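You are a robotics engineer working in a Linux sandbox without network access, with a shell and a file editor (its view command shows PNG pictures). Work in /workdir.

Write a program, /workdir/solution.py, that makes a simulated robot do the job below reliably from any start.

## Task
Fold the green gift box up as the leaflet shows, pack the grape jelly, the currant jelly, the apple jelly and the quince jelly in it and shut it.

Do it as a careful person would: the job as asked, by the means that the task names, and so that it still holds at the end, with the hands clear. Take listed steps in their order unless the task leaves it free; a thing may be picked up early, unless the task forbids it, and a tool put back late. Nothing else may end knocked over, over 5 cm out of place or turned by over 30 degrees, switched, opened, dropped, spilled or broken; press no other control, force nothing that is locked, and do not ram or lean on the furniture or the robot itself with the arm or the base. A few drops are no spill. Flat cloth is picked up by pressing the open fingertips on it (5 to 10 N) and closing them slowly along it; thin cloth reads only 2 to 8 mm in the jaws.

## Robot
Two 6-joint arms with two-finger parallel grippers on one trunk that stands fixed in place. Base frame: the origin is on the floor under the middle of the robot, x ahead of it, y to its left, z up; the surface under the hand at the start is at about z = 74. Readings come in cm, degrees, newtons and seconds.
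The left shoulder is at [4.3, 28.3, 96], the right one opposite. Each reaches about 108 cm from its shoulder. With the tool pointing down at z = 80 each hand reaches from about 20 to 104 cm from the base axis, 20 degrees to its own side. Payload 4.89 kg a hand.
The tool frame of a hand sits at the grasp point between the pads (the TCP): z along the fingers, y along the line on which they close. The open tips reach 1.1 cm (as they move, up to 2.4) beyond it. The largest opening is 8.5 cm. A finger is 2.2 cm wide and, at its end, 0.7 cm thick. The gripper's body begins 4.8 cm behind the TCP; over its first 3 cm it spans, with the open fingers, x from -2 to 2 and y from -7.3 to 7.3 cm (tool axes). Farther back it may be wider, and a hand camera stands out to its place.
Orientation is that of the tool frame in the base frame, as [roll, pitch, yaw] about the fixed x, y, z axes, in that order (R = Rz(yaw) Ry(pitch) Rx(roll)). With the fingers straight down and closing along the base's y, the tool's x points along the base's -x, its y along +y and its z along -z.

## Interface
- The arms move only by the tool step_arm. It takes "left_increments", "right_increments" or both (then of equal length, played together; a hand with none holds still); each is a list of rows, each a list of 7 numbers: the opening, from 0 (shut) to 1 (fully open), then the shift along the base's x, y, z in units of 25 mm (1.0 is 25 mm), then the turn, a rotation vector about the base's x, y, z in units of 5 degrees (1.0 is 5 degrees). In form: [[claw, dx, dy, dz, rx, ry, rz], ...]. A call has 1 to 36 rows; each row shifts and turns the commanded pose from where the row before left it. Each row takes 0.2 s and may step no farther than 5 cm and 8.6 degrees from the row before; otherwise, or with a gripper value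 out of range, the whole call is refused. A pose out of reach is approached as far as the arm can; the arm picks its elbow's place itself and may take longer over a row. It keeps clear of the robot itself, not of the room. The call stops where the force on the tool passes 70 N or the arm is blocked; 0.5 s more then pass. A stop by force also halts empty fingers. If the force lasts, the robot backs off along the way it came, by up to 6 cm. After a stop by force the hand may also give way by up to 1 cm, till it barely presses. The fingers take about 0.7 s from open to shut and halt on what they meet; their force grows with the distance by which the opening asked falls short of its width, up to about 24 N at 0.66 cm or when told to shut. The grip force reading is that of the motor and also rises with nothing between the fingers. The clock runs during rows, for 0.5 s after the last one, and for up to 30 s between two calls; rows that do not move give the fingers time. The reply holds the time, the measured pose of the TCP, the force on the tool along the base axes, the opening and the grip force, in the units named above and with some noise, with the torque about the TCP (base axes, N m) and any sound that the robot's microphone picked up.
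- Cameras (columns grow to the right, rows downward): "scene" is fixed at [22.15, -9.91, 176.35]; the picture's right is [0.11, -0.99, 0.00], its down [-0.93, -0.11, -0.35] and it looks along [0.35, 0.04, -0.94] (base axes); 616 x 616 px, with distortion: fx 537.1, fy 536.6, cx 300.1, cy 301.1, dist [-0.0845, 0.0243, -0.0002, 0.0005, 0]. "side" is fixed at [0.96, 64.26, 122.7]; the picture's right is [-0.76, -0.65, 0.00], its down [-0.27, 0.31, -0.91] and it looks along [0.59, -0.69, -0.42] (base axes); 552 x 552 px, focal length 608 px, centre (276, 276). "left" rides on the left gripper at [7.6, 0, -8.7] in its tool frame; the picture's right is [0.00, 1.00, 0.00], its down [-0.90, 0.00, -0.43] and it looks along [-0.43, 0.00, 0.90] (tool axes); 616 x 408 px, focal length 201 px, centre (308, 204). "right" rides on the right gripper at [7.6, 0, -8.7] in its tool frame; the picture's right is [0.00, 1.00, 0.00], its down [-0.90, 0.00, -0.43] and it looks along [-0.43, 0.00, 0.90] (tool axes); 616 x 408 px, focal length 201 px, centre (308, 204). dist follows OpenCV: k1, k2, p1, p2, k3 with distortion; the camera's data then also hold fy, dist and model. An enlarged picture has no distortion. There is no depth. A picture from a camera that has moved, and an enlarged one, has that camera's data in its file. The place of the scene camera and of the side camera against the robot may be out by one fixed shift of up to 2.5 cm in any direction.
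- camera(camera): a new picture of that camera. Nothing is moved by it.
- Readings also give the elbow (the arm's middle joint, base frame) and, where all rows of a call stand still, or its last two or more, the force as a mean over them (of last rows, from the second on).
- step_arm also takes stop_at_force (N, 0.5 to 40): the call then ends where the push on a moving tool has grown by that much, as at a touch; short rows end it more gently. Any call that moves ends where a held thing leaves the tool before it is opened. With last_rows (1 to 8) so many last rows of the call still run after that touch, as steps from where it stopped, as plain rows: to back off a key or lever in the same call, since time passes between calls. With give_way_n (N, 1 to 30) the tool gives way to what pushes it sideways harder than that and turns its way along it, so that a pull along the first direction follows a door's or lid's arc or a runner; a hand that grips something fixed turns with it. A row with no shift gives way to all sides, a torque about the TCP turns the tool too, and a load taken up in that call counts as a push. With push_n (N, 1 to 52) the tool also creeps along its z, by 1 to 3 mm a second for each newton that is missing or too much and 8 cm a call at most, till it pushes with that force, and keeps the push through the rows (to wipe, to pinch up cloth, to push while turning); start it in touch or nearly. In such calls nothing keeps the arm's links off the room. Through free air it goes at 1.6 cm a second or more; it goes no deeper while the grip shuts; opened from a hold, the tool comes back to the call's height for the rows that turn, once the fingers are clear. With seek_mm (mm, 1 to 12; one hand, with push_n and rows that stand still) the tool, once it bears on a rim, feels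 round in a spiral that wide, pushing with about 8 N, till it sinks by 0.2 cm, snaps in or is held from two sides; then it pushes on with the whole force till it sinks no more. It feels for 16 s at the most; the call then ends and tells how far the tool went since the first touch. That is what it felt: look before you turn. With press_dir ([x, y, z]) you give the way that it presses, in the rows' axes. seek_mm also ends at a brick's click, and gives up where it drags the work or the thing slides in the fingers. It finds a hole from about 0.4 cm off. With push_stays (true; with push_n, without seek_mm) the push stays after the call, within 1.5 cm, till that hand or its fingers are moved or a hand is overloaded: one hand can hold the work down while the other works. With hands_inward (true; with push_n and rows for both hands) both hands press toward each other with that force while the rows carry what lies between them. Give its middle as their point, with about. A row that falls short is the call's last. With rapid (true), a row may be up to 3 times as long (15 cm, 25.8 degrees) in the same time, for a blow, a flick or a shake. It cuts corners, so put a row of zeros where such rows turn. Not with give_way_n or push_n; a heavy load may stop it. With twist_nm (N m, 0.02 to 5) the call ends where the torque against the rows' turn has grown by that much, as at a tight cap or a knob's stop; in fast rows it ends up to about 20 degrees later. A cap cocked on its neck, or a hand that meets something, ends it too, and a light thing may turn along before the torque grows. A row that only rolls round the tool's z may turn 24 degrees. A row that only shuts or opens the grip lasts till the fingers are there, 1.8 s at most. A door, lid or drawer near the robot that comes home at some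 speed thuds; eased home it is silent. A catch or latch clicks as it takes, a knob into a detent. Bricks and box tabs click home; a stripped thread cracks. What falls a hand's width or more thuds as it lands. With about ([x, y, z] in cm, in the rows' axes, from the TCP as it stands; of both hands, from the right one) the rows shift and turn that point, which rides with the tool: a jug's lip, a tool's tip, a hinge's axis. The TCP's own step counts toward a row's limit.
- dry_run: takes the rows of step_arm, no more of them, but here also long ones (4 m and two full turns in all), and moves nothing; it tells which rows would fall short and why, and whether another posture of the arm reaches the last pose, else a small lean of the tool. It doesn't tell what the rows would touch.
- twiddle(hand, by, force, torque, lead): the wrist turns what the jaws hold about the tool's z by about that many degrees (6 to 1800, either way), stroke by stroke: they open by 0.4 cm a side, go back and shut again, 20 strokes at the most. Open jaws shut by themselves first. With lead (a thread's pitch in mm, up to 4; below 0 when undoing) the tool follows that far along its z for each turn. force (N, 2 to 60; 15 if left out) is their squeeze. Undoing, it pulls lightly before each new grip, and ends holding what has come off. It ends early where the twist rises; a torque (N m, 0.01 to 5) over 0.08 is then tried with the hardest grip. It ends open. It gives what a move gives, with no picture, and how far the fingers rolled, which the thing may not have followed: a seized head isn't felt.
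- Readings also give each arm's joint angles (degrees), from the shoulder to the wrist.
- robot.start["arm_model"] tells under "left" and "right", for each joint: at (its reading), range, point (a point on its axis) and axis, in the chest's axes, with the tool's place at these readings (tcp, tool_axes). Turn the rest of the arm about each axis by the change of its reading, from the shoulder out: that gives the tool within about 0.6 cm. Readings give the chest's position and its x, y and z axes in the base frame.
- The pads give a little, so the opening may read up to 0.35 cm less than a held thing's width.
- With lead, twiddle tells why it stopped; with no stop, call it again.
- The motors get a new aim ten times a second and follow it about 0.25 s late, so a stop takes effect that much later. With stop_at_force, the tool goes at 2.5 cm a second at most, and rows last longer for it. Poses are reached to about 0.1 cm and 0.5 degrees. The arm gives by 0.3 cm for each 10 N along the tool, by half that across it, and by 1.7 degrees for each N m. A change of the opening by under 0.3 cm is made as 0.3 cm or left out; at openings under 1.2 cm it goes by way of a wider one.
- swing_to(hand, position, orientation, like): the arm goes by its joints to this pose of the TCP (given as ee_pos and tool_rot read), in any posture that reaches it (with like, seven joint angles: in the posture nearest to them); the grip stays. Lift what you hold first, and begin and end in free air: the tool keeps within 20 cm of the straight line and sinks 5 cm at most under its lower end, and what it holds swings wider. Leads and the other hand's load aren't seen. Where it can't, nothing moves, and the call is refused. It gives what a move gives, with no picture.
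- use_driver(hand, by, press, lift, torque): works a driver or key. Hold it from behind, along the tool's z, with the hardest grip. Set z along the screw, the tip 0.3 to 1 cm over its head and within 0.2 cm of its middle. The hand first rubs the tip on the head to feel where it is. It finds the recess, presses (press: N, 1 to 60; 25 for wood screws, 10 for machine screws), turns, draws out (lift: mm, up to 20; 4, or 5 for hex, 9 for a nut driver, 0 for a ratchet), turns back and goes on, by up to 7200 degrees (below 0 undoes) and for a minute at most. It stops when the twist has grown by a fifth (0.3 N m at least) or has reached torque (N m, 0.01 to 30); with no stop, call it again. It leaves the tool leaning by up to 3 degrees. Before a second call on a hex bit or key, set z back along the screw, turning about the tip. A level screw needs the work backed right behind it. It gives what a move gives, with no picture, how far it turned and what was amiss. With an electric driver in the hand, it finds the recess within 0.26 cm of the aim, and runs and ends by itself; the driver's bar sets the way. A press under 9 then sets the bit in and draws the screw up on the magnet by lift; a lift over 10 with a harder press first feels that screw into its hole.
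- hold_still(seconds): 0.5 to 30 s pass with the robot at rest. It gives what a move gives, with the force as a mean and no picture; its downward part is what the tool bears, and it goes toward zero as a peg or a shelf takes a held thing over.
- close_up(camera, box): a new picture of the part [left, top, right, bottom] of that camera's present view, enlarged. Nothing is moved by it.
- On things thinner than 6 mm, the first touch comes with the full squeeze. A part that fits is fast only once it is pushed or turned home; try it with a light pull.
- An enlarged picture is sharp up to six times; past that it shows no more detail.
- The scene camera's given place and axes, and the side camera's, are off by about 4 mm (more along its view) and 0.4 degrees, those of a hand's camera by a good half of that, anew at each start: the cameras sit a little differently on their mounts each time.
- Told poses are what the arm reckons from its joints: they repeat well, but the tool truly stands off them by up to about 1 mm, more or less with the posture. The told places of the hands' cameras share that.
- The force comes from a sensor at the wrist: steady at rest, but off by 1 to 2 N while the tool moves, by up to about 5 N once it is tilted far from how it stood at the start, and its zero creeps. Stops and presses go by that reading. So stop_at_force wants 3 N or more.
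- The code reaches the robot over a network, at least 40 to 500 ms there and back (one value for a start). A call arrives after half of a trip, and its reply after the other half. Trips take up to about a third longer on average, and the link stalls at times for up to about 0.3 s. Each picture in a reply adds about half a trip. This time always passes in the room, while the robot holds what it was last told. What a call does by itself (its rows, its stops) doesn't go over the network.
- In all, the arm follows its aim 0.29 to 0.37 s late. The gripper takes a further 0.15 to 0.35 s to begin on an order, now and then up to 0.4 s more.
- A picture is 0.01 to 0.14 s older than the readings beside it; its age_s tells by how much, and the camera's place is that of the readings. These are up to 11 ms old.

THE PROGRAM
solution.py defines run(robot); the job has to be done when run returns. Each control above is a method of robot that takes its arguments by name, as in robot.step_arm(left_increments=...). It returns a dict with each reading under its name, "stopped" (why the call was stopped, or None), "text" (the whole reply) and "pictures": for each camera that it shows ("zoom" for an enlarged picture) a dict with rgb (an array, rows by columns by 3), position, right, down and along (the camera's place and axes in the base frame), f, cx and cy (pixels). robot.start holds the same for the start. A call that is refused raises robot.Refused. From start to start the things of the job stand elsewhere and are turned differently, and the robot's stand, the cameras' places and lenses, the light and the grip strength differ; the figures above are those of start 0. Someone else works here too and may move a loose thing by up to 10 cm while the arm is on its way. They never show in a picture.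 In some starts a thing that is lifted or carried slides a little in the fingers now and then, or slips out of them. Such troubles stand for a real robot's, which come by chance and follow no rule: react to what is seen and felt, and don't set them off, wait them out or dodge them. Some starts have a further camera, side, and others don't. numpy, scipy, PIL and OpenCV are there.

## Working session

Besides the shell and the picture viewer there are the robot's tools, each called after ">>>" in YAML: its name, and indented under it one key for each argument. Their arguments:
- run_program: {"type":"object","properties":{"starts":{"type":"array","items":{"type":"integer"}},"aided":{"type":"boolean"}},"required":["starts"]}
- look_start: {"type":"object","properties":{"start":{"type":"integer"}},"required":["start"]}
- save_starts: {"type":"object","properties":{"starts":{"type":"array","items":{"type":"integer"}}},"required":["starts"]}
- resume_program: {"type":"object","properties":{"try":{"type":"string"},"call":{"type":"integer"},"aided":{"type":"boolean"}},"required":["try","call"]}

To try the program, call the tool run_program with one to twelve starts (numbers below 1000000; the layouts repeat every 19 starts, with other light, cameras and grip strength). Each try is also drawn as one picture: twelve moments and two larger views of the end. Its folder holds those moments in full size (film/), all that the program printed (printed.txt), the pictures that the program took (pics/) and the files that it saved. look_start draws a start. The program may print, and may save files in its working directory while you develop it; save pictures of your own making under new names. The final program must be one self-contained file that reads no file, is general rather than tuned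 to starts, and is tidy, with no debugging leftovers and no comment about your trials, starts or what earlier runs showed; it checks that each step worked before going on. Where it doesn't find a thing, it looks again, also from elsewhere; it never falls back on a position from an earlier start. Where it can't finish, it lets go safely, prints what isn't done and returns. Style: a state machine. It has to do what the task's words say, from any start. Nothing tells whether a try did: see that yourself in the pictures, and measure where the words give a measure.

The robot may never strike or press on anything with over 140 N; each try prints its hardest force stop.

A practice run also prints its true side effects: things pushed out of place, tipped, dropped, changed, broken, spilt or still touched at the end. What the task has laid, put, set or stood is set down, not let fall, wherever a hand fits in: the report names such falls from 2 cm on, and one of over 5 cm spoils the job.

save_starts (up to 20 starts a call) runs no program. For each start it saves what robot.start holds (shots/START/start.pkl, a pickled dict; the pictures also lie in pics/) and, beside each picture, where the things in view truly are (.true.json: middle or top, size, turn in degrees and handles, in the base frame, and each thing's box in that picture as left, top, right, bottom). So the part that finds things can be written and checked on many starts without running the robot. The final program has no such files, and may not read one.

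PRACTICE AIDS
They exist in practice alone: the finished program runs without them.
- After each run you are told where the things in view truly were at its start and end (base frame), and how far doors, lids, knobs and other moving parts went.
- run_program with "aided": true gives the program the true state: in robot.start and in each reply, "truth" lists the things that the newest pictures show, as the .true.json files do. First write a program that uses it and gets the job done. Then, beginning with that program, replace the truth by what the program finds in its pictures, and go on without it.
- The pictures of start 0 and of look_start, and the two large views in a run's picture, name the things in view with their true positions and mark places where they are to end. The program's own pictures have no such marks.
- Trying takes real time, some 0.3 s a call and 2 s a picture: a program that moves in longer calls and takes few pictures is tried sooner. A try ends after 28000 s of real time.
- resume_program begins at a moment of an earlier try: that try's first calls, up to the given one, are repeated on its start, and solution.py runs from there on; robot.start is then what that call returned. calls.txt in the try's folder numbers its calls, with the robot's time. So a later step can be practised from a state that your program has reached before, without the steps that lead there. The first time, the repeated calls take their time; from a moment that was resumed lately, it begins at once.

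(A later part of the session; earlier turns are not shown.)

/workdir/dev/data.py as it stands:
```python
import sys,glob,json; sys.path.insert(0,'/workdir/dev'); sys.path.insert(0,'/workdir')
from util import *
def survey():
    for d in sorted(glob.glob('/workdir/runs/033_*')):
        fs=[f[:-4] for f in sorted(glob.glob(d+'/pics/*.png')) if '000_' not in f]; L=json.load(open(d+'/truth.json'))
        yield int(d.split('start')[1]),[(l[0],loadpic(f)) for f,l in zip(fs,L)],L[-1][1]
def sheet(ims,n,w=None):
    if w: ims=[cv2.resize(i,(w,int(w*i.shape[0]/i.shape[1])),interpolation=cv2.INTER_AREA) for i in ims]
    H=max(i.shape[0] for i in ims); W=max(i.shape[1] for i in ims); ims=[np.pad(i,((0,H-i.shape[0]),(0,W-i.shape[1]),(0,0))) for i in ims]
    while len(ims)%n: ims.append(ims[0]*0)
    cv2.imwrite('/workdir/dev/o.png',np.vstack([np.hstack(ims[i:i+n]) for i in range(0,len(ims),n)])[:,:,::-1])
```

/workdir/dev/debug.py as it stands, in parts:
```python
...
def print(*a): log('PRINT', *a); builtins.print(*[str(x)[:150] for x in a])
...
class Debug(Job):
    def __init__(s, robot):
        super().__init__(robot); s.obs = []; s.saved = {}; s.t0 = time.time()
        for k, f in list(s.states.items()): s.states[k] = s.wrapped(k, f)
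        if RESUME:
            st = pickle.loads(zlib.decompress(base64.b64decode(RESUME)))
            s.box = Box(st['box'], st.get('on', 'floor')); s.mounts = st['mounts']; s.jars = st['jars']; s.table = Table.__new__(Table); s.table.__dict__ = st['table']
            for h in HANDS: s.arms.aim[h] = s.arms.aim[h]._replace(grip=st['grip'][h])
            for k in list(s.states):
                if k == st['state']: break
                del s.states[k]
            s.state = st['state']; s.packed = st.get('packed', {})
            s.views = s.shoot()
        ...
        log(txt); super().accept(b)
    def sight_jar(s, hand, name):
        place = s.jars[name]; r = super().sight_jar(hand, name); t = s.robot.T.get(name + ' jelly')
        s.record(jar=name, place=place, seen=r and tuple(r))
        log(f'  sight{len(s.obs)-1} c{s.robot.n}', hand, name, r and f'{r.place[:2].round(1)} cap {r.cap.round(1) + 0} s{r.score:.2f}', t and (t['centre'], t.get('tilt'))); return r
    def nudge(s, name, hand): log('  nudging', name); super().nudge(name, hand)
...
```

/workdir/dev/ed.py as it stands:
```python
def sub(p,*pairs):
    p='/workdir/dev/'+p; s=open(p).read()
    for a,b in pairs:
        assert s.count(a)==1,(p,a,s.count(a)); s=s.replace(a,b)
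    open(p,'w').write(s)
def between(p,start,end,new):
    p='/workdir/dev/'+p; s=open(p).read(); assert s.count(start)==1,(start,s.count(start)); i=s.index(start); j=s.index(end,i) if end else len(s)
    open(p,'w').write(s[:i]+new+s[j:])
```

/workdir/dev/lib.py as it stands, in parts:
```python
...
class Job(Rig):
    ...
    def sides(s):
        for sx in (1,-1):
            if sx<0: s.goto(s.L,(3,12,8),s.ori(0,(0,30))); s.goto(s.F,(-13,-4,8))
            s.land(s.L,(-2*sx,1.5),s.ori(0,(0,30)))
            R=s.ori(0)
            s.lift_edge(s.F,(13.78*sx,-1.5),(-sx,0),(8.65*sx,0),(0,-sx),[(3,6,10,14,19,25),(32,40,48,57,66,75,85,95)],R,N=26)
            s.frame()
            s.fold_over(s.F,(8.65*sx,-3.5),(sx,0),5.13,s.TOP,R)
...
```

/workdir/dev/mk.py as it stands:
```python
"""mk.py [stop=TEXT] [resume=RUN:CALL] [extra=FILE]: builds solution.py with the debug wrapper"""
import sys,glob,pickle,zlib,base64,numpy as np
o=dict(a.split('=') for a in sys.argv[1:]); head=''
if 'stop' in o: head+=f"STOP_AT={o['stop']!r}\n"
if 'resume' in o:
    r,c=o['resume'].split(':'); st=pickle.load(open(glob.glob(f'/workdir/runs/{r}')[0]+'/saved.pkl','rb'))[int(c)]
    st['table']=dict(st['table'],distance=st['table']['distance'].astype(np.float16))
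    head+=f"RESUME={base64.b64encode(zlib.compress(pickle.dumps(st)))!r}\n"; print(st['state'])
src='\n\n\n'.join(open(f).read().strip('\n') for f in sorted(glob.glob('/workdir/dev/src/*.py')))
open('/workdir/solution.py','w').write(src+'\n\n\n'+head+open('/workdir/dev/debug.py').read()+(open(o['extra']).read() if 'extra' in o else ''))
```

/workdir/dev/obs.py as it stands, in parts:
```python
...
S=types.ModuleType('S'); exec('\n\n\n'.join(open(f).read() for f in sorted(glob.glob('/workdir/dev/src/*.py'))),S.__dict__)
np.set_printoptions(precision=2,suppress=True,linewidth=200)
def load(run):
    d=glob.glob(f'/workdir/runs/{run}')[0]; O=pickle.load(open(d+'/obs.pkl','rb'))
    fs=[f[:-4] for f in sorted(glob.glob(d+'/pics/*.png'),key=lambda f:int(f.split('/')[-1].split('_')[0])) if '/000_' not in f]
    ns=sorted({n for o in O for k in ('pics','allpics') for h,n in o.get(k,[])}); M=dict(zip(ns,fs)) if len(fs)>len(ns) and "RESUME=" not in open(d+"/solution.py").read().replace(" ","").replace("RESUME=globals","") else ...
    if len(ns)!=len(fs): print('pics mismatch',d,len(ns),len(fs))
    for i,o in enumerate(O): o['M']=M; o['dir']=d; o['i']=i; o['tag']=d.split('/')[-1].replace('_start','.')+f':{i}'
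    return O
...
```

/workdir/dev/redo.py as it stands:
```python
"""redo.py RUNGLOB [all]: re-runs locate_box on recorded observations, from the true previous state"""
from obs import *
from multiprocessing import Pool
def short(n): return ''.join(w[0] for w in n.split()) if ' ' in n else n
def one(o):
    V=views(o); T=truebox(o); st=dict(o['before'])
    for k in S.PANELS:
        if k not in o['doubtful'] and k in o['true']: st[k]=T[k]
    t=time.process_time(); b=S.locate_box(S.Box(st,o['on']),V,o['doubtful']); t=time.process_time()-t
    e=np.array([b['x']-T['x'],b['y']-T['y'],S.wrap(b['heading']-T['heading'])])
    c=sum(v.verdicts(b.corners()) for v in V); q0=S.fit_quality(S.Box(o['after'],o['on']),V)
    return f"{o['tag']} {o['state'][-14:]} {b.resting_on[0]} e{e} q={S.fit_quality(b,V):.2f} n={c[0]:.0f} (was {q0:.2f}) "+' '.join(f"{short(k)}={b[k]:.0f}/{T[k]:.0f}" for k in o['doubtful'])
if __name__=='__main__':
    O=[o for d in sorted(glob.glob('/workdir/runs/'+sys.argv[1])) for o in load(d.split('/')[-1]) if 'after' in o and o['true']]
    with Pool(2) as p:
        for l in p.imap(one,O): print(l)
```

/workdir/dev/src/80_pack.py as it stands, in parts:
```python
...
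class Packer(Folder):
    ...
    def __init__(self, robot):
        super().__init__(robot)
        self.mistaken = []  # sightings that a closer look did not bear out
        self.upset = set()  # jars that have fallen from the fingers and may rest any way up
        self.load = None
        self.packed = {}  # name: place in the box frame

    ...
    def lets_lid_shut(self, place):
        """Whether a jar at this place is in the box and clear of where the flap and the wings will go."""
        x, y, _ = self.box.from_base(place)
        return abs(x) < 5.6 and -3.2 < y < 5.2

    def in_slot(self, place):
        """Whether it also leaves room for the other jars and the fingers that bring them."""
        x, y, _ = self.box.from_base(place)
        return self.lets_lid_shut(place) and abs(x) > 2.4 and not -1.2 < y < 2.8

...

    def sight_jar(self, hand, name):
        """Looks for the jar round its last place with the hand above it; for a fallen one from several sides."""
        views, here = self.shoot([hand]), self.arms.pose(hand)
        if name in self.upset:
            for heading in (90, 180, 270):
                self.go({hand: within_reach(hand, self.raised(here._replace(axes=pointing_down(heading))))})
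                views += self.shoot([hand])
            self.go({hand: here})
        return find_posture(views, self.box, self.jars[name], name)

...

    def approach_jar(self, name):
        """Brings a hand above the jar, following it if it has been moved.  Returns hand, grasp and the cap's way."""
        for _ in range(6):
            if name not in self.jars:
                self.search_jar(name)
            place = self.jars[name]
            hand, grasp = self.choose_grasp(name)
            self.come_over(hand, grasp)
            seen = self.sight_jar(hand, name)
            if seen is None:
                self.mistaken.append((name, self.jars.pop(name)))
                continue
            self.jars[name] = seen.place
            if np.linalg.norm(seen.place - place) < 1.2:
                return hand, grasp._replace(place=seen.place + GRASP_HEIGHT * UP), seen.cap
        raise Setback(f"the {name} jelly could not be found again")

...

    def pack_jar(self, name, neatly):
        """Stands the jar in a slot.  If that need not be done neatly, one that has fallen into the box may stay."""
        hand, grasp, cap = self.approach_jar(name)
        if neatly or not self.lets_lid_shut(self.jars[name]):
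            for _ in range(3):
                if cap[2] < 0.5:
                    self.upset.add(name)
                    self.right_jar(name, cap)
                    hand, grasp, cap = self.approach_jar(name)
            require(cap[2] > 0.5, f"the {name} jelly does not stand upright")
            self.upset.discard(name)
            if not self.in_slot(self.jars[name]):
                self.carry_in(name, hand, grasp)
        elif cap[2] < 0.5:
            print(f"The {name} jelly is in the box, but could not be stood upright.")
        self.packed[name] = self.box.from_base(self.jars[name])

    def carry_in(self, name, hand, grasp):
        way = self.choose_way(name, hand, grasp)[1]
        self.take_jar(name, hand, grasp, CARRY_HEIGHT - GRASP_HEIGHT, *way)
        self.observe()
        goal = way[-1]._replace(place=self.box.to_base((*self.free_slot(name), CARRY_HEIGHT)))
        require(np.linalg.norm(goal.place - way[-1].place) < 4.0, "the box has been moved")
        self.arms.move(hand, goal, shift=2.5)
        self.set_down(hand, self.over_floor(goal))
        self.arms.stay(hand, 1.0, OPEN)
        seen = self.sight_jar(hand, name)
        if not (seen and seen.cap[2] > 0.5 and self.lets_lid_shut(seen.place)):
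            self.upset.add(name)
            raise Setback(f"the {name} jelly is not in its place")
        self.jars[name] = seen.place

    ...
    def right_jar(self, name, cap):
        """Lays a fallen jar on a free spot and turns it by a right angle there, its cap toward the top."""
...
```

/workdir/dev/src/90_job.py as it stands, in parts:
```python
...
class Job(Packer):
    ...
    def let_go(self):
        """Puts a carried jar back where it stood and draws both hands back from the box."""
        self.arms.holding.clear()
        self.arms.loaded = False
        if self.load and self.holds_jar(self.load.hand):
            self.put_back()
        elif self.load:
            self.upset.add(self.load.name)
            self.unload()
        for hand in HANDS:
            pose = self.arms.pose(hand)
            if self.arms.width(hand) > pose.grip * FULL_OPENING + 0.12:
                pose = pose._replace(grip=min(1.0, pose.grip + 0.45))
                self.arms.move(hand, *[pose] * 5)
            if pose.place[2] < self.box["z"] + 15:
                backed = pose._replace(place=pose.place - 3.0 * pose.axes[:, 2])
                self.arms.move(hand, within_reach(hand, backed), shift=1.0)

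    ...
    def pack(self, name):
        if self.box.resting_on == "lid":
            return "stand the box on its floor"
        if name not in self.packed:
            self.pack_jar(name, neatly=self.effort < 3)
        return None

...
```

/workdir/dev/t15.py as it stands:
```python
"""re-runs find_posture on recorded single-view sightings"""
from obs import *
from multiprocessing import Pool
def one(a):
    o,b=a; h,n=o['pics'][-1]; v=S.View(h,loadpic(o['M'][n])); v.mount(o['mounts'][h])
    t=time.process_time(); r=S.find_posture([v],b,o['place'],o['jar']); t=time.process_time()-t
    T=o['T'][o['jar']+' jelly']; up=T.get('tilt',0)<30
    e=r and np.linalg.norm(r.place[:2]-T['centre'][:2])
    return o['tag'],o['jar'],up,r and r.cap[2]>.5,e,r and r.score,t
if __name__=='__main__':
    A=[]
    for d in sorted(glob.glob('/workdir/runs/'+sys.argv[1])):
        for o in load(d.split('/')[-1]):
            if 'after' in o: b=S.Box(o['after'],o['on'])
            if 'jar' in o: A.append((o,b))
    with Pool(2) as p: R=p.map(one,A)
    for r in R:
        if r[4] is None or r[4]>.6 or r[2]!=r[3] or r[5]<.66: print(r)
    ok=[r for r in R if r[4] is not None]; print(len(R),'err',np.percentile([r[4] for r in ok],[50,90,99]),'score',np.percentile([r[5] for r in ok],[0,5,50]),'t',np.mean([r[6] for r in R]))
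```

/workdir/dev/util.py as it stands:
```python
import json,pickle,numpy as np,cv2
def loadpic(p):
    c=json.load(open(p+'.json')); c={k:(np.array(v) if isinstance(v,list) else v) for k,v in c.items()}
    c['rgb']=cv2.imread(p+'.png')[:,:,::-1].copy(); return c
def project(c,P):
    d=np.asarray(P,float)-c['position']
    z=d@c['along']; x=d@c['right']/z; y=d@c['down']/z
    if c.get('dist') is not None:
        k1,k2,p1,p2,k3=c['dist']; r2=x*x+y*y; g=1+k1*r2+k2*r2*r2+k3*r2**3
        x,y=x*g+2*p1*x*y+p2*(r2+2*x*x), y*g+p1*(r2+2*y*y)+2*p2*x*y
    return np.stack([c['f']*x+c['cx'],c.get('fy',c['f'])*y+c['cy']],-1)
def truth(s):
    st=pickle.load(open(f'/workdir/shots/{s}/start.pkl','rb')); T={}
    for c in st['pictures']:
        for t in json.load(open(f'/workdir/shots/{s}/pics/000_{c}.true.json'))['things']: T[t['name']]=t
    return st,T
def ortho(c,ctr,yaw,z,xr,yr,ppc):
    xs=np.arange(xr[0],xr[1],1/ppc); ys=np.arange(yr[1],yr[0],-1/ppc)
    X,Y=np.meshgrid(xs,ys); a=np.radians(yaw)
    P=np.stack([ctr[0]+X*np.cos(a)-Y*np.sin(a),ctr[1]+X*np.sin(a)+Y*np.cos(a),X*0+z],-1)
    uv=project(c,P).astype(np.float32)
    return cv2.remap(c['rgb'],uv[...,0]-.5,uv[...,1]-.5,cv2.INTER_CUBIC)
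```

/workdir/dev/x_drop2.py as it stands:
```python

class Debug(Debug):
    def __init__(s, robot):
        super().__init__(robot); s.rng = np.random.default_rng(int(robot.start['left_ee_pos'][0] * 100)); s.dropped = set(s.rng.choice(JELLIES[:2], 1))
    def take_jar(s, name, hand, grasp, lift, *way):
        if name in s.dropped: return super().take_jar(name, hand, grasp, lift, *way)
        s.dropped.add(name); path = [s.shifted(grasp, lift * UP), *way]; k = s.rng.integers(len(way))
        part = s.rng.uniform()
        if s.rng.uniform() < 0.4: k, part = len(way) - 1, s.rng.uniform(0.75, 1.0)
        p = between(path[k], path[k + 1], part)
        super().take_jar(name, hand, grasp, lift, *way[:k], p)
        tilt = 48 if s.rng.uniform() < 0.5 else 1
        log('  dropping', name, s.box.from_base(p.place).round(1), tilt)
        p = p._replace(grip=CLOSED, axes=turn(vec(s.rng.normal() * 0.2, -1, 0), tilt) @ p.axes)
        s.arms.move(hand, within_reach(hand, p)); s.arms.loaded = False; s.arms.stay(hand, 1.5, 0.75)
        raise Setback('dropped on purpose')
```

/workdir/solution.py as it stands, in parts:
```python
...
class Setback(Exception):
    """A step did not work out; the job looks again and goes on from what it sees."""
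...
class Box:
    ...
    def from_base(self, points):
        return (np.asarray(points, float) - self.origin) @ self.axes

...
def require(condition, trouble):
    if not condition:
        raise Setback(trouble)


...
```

```bash
cd /workdir && sed -i "s/^np.set_printoptions(precision=2,suppress=True,linewidth=200)/sys.modules['S']=S; np.set_printoptions(precision=2,suppress=True,linewidth=200)/" dev/obs.py && python dev/t15.py '040*' 2>&1 | tail -12 | cut -c1-170; python dev/t15.py '041_start[68][25]' 2>&1 | tail -22 | sed 's/np.float64//g; s/np\.//g' | cut -c1-150
```

```text
99 err [0.16 0.27 0.35] score [0.67 0.7  0.78] t 0.4829286533131314
('041.82:46', 'currant', False, None, None, None, 0.39084092999999953)
('041.82:47', 'currant', False, True_, (3.633524459804831), (0.8473367846664931), 0.5439599790000003)
('041.82:48', 'currant', False, None, None, None, 0.4251347299999999)
('041.82:51', 'currant', False, True_, (2.6879360111431203), (0.8214957359473797), 0.5481794200000003)
('041.82:52', 'currant', False, None, None, None, 0.4145943289999998)
('041.82:53', 'currant', False, True_, (2.839894364232583), (0.8243515214241794), 0.5561578110000003)
('041.82:54', 'currant', False, None, None, None, 0.40515254700000014)
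('041.82:55', 'currant', False, True_, (3.633524459804831), (0.8486702814138405), 0.5304488119999995)
('041.82:56', 'currant', False, None, None, None, 0.4046105570000016)
('041.82:59', 'currant', False, True_, (2.811138559374119), (0.8273530235482518), 0.5190476359999998)
('041.82:60', 'currant', False, None, None, None, 0.4157736379999992)
('041.82:61', 'currant', False, True_, (3.633524459804831), (0.8534718501560522), 0.5393399209999998)
('041.82:62', 'currant', False, None, None, None, 0.4117156839999989)
('041.82:63', 'currant', False, True_, (3.633524459804831), (0.8446804741717542), 0.5443434180000004)
('041.82:64', 'currant', False, None, None, None, 0.40888853100000055)
('041.82:67', 'currant', False, True_, (3.633524459804831), (0.8473220736431583), 0.5481450619999997)
('041.82:68', 'currant', False, None, None, None, 0.40224047400000096)
('041.82:69', 'currant', False, True_, (2.617728022541665), (0.8211773491608402), 0.5603311879999993)
('041.82:70', 'currant', False, None, None, None, 0.41480808100000033)
('041.82:71', 'currant', False, True_, (2.6879360111431203), (0.8235242717260839), 0.5770962449999999)
('041.82:72', 'currant', False, None, None, None, 0.4187770540000013)
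70 err [0.18 3.63 3.64] score [0.76 0.78 0.85] t 0.4201253593285714
```

```bash
cd /workdir && python - <<'EOF'
import sys; sys.path.insert(0,'dev')
from ed import *
p='src/80_pack.py'
sub(p,("        self.upset = set()  # jars that have fallen from the fingers and may rest any way up\n",""),
('''    def sight_jar(self, hand, name):
        """Looks for the jar round its last place with the hand above it; for a fallen one from several sides."""''','''    def sight_jar(self, hand, name, thorough=False):
        """Looks for the jar round its last place with the hand above it; if thorough, from several sides."""'''),
("        if name in self.upset:\n","        if thorough:\n"),
("    def approach_jar(self, name):","    def approach_jar(self, name, thorough):"),
('''            seen = self.sight_jar(hand, name)
            if seen is None:
                self.mistaken''','''            seen = self.sight_jar(hand, name, thorough)
            if seen is None:
                self.mistaken'''),
('''        seen = self.sight_jar(hand, name)
        if seen is None or np''','''        seen = self.sight_jar(hand, name, thorough=True)
        if seen is None or np'''),
('''        if not (seen and seen.cap[2] > 0.5 and self.lets_lid_shut(seen.place)):
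            self.upset.add(name)
            raise Setback(f"the {name} jelly is not in its place")
''','''        require(seen and seen.cap[2] > 0.5 and self.lets_lid_shut(seen.place), f"the {name} jelly is not in its place")
'''))
between(p,'    def pack_jar(self','    def carry_in','''    def pack_jar(self, name, effort):
        """Stands the jar in a slot.  After many attempts, one that has fallen into the box may stay as it is."""
        hand, grasp, cap = self.approach_jar(name, thorough=effort > 0)
        if effort < 3 or not self.lets_lid_shut(self.jars[name]):
            for _ in range(3):
                if cap[2] < 0.5:
                    self.right_jar(name, cap)
                    hand, grasp, cap = self.approach_jar(name, thorough=True)
            require(cap[2] > 0.5, f"the {name} jelly does not stand upright")
            if not self.in_slot(self.jars[name]):
                self.carry_in(name, hand, grasp)
        elif cap[2] < 0.5:
            print(f"The {name} jelly is in the box, but could not be stood upright.")
        self.packed[name] = self.box.from_base(self.jars[name])

''')
sub('src/90_job.py',('''                self.upset.add(name)
                self.pack_jar(name, neatly=self.effort < 3)''','''                self.pack_jar(name, self.effort + 1)'''),("self.pack_jar(name, neatly=self.effort < 3)","self.pack_jar(name, self.effort)"),
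("            self.upset.add(self.load.name)\n",""))
sub('debug.py',("def sight_jar(s, hand, name):","def sight_jar(s, hand, name, thorough=False):"),("super().sight_jar(hand, name)","super().sight_jar(hand, name, thorough)"),("seen=r and tuple(r))","seen=r and tuple(r), thorough=thorough)"),
("f'  sight{len(s.obs)-1} c","f'  sight{len(s.obs)-1}{\"T\" * thorough} c"))
EOF
grep -n upset dev/src/*; grep -n "^== pack" runs/041_start63/log.txt runs/041_start99/log.txt | cut -c1-110; python dev/mk.py "resume=041_start63:$(grep '^== pack the quince' runs/041_start63/log.txt | sed -n 2p | awk '{print $7}')" && python - <<'EOF'
import re
s=open('/workdir/solution.py').read()
s=s.replace("s.state = st['state'];","s.state = st['state']; s.attempts[s.state] = 1;")
open('/workdir/solution.py','w').write(s)
EOF
```

```text
runs/041_start63/log.txt:54:== pack the grape jelly call 276 t=601.2 real 918
runs/041_start63/log.txt:60:== pack the grape jelly call 287 t=622.7 real 937
runs/041_start63/log.txt:65:== pack the currant jelly call 305 t=660.3 real 978
runs/041_start63/log.txt:69:== pack the apple jelly call 322 t=699.2 real 1019
runs/041_start63/log.txt:75:== pack the apple jelly call 337 t=728.2 real 1046
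runs/041_start63/log.txt:80:== pack the quince jelly call 355 t=764.5 real 1085
runs/041_start63/log.txt:86:== pack the quince jelly call 372 t=804.6 real 1126
runs/041_start63/log.txt:95:== pack the quince jelly call 392 t=846.7 real 1166
runs/041_start63/log.txt:103:== pack the quince jelly call 410 t=882.2 real 1200
runs/041_start63/log.txt:111:== pack the quince jelly call 428 t=918.9 real 1237
runs/041_start63/log.txt:119:== pack the quince jelly call 446 t=955.5 real 1273
runs/041_start99/log.txt:58:== pack the grape jelly call 285 t=546.6 real 913
runs/041_start99/log.txt:64:== pack the grape jelly call 302 t=578.8 real 948
runs/041_start99/log.txt:71:== pack the grape jelly call 319 t=603.4 real 976
runs/041_start99/log.txt:78:== pack the grape jelly call 336 t=627.3 real 1002
runs/041_start99/log.txt:85:== pack the grape jelly call 353 t=651.4 real 1028
runs/041_start99/log.txt:92:== pack the grape jelly call 370 t=675.3 real 1054
pack the quince jelly
```

>>> resume_program:
  try: "runs/041_start63"
  call: 372
  aided: true

```text
start 63: the program ran to its end; ended at 1087 s after 117 calls; force stops 0; side effects: quince jelly was let fall 4 cm into its place; picture: runs/042_start63/film.png
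truly, at the start (base frame, cm): green gift box middle [63.9, 1.7, 74.1], turned -169.0 degrees; grape jelly middle [59.6, 31.8, 76.0], turned 16.0 degrees; green gift box inside top [63.9, 1.6, 74.3], turned -169.0 degrees; currant jelly middle [54.8, -32.3, 76.0], turned -116.0 degrees; apple jelly middle [82.9, 32.1, 76.0], turned 86.0 degrees; quince jelly middle [77.7, -35.2, 76.0], turned 25.0 degrees; green gift box lid middle [67.4, -17.4, 74.1], turned to 0.0 degrees (shut 90.0, open 0.0); green gift box lid flap middle [69.0, -26.2, 74.1], turned to 0.0 degrees (shut 90.0, open 0.0); green gift box right lid wing middle [57.5, -19.5, 74.1], turned to 0.0 degrees (shut 90.0, open 0.0); green gift box inner wall middle [61.0, 17.2, 74.1], turned to -0.0 degrees (shut 90.0, open 0.0); green gift box back wall middle [65.7, -8.1, 74.1], turned to -0.0 degrees (shut 90.0, open 0.0); green gift box wall top middle [61.5, 14.4, 74.1], turned to -0.0 degrees (shut 90.0, open 0.0); green gift box left lid wing middle [77.4, -15.8, 74.1], turned to 0.0 degrees (shut 90.0, open 0.0); green gift box right back ear middle [54.7, -10.1, 74.1], turned to 0.0 degrees (shut 90.0, open 0.0); green gift box front wall middle [62.0, 11.5, 74.1], turned to -0.0 degrees (shut 90.0, open 0.0); green gift box left front ear middle [73.0, 13.6, 74.1], turned to -0.0 degrees (shut 90.0, open 0.0)
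truly, at the end (base frame, cm): green gift box middle [69.8, 14.3, 74.1], turned 161.0 degrees; grape jelly middle [73.7, 15.1, 76.3], turned -96.0 degrees; green gift box inside top [69.7, 14.1, 74.3], turned 161.0 degrees; currant jelly middle [71.9, 9.7, 76.3], turned -47.0 degrees; apple jelly middle [67.3, 17.3, 76.3], turned -11.0 degrees; quince jelly middle [65.4, 12.0, 76.3], turned 142.0 degrees; green gift box wall top middle [72.1, 21.0, 79.3], turned to 87.8 degrees (shut 90.0, open 0.0); green gift box right front ear middle [66.7, 22.8, 76.7], turned to 89.6 degrees (shut 90.0, open 0.0); green gift box front wall middle [72.2, 21.3, 76.7], turned to 89.4 degrees (shut 90.0, open 0.0); green gift box inner wall middle [72.0, 20.6, 76.8], turned to 91.4 degrees (shut 90.0, open 0.0); green gift box lid flap middle [71.8, 20.2, 77.0], turned to 86.5 degrees (shut 90.0, open 0.0); leaflet middle [93.9, -7.4, 87.3], turned -105.0 degrees; green gift box left front ear middle [77.5, 19.1, 76.7], turned to 89.6 degrees (shut 90.0, open 0.0); green gift box left back ear middle [72.9, 5.7, 76.7], turned to 89.5 degrees (shut 90.0, open 0.0); green gift box right side middle [61.6, 17.1, 76.7], turned to 90.1 degrees (shut 90.0, open 0.0); green gift box right lid wing middle [62.0, 16.5, 77.2], turned to 92.2 degrees (shut 90.0, open 0.0)
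truly, parts that move: green gift box lid turns from 90 (shut) to 0 (open) degrees: 0 at the start, -0.5 to 93.2 on the way, 93.2 at the end; green gift box lid flap turns from 90 (shut) to 0 (open) degrees: 0 at the start, 0 to 106.3 on the way, 86.5 at the end; green gift box right lid wing turns from 90 (shut) to 0 (open) degrees: 0 at the start, 0 to 155.5 on the way, 92.2 at the end; green gift box inner wall turns from 90 (shut) to 0 (open) degrees: -0 at the start, -0 to 108.8 on the way, 91.4 at the end; green gift box back wall turns from 90 (shut) to 0 (open) degrees: -0 at the start, -0 to 90.5 on the way, 87.6 at the end; green gift box wall top turns from 90 (shut) to 0 (open) degrees: -0 at the start, -0 to 98.2 on the way, 87.8 at the end; green gift box left lid wing turns from 90 (shut) to 0 (open) degrees: 0 at the start, 0 to 159.1 on the way, 94.4 at the end; green gift box right back ear turns from 90 (shut) to 0 (open) degrees: 0 at the start, -70.2 to 154.3 on the way, 89.5 at the end
pack the quince jelly: the fingers found no room beside the quince jelly
The box is folded, packed and shut.
```

```bash
cd /workdir && sed -n 54,64p runs/041_start63/log.txt | cut -c1-150; d=$(ls -d runs/042*); cut -c1-150 $d/log.txt
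```

```text
== pack the grape jelly call 276 t=601.2 real 918
  sight30 c278 left grape [59.5 31.9] cap [0. 0. 1.] s0.80 ([59.6, 31.8, 76.0], 0)
   moved 279 grape jelly [59.6, 31.8, 76.0] [51.9, 33.0, 76.0] 0
PRINT pack the grape jelly: the fingers missed the grape jelly
  obs31 c284 (69.6,14.2,-109) q0.95 e(-0.06,0.00,0.2) bw=35/35?
  obs32 c287 (69.9,14.2,-109) q0.96 e(0.19,0.00,0.2) bw=33/35
== pack the grape jelly call 287 t=622.7 real 937
  sight33 c289 left grape [51.7 32.9] cap [0. 0. 1.] s0.98 ([51.9, 33.0, 76.0], 0)
  sight34 c291 left grape [51.9 33. ] cap [0. 0. 1.] s0.81 ([51.9, 33.0, 76.0], 0)
  obs35 c298 (69.6,14.2,-109) q0.91 e(-0.07,0.04,-0.0)
  sight36 c305 left grape [73.5 14.8] cap [0. 0. 1.] s0.75 ([73.6, 15.0, 76.3], 0)
== pack the quince jelly call 2 t=805.3 real 2
  sight0T c11 left quince [63.9 12.9] cap [-0.9 -0.5  0. ] s0.82 ([63.9, 12.8, 76.4], 90)
  sight1T c20 left quince [63.9 13. ] cap [-0.8 -0.6  0. ] s0.77 ([63.9, 12.8, 76.4], 90)
  righting quince [-0.77 -0.64  0.  ]
  nudging quince
  sight2T c31 left quince [64. 13.] cap [-0.8 -0.6  0. ] s0.78 ([63.9, 12.8, 76.4], 90)
PRINT pack the quince jelly: the fingers found no room beside the quince jelly
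  obs3 c43 (69.6,14.2,-109) q0.97 e(-0.07,0.01,0.1)
  obs4 c46 (69.8,14.2,-109) q0.98 e(0.13,-0.01,0.2)
== pack the quince jelly call 46 t=908.1 real 94
  sight5T c55 left quince [64.7 12.4] cap [-0.8 -0.6  0. ] s0.82 ([64.6, 12.4, 76.4], 90)
  righting quince [-0.77 -0.64  0.  ]
   moved in hand quince [ 0.08 -0.25 -0.93] 90 4.1
   moved in hand quince [ 0.11 -0.88 -0.4 ] 1 4.03
  sight6T c82 left quince [52.7 22.5] cap [0. 0. 1.] s0.86 ([52.8, 22.5, 76.0], 0)
  obs7 c88 (69.6,14.2,-109) q0.89 e(-0.08,0.03,-0.0)
  sight8 c95 left quince [65.4 12.2] cap [0. 0. 1.] s0.76 ([65.4, 12.0, 76.3], 0)
== check the contents call 95 t=1028.3 real 204
  obs9 c98 (69.7,14.2,-109) q0.95 e(-0.01,-0.04,-0.1)
  packed {'g': [-3.5, -2.2], 'c': [-3.7, 3.7], 'q': [3.4, 3.5], 'a': [3.3, -2.1]}
== shut the lid call 98 t=1035.6 real 209
  obs10 c101 (69.7,14.2,-109) q0.92 e(-0.04,-0.02,0.2)
  obs11 c116 (69.7,14.3,-109) q0.98 e(-0.07,0.02,0.1) bw=86/88 lid=93/93
PRINT The box is folded, packed and shut.
end call 117 t=1087.0 real 272
```

```bash
cd /workdir
python dev/mk.py extra=dev/x_drop2.py && python -c "import ast;ast.parse(open('solution.py').read())" && ls runs | tail -3 && python dev/redo.py '041_start[89][54]' 2>&1 | awk '{for(i=1;i<=NF;i++) if($i ~ /^q=/){q=substr($i,3); if(q<0.85) print}}' | cut -c1-130 | head -20
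```

```text
041_start94
041_start99
042_start63
041.85:0 find the blank f e[-0.17 -3.45 54.72] q=0.22 n=38 (was 0.97) 
041.85:22  and the wings l e[ 0.2   0.08 -0.31] q=0.73 n=127 (was 0.71) 
041.85:26  and the wings l e[ 0.11  0.01 -0.21] q=0.78 n=127 (was 0.70) 
041.85:30  and the wings l e[ 0.22  0.06 -0.34] q=0.77 n=127 (was 0.68) 
041.85:34  and the wings l e[ 0.14  0.08 -0.16] q=0.79 n=127 (was 0.70) 
041.85:38  and the wings l e[ 0.14  0.06 -0.28] q=0.78 n=128 (was 0.70) 
041.85:42  and the wings l e[ 0.19  0.01 -0.33] q=0.75 n=128 (was 0.70) 
041.94:0 find the blank f e[  -9.52    8.05 -176.7 ] q=0.76 n=124 (was 0.95) 
```

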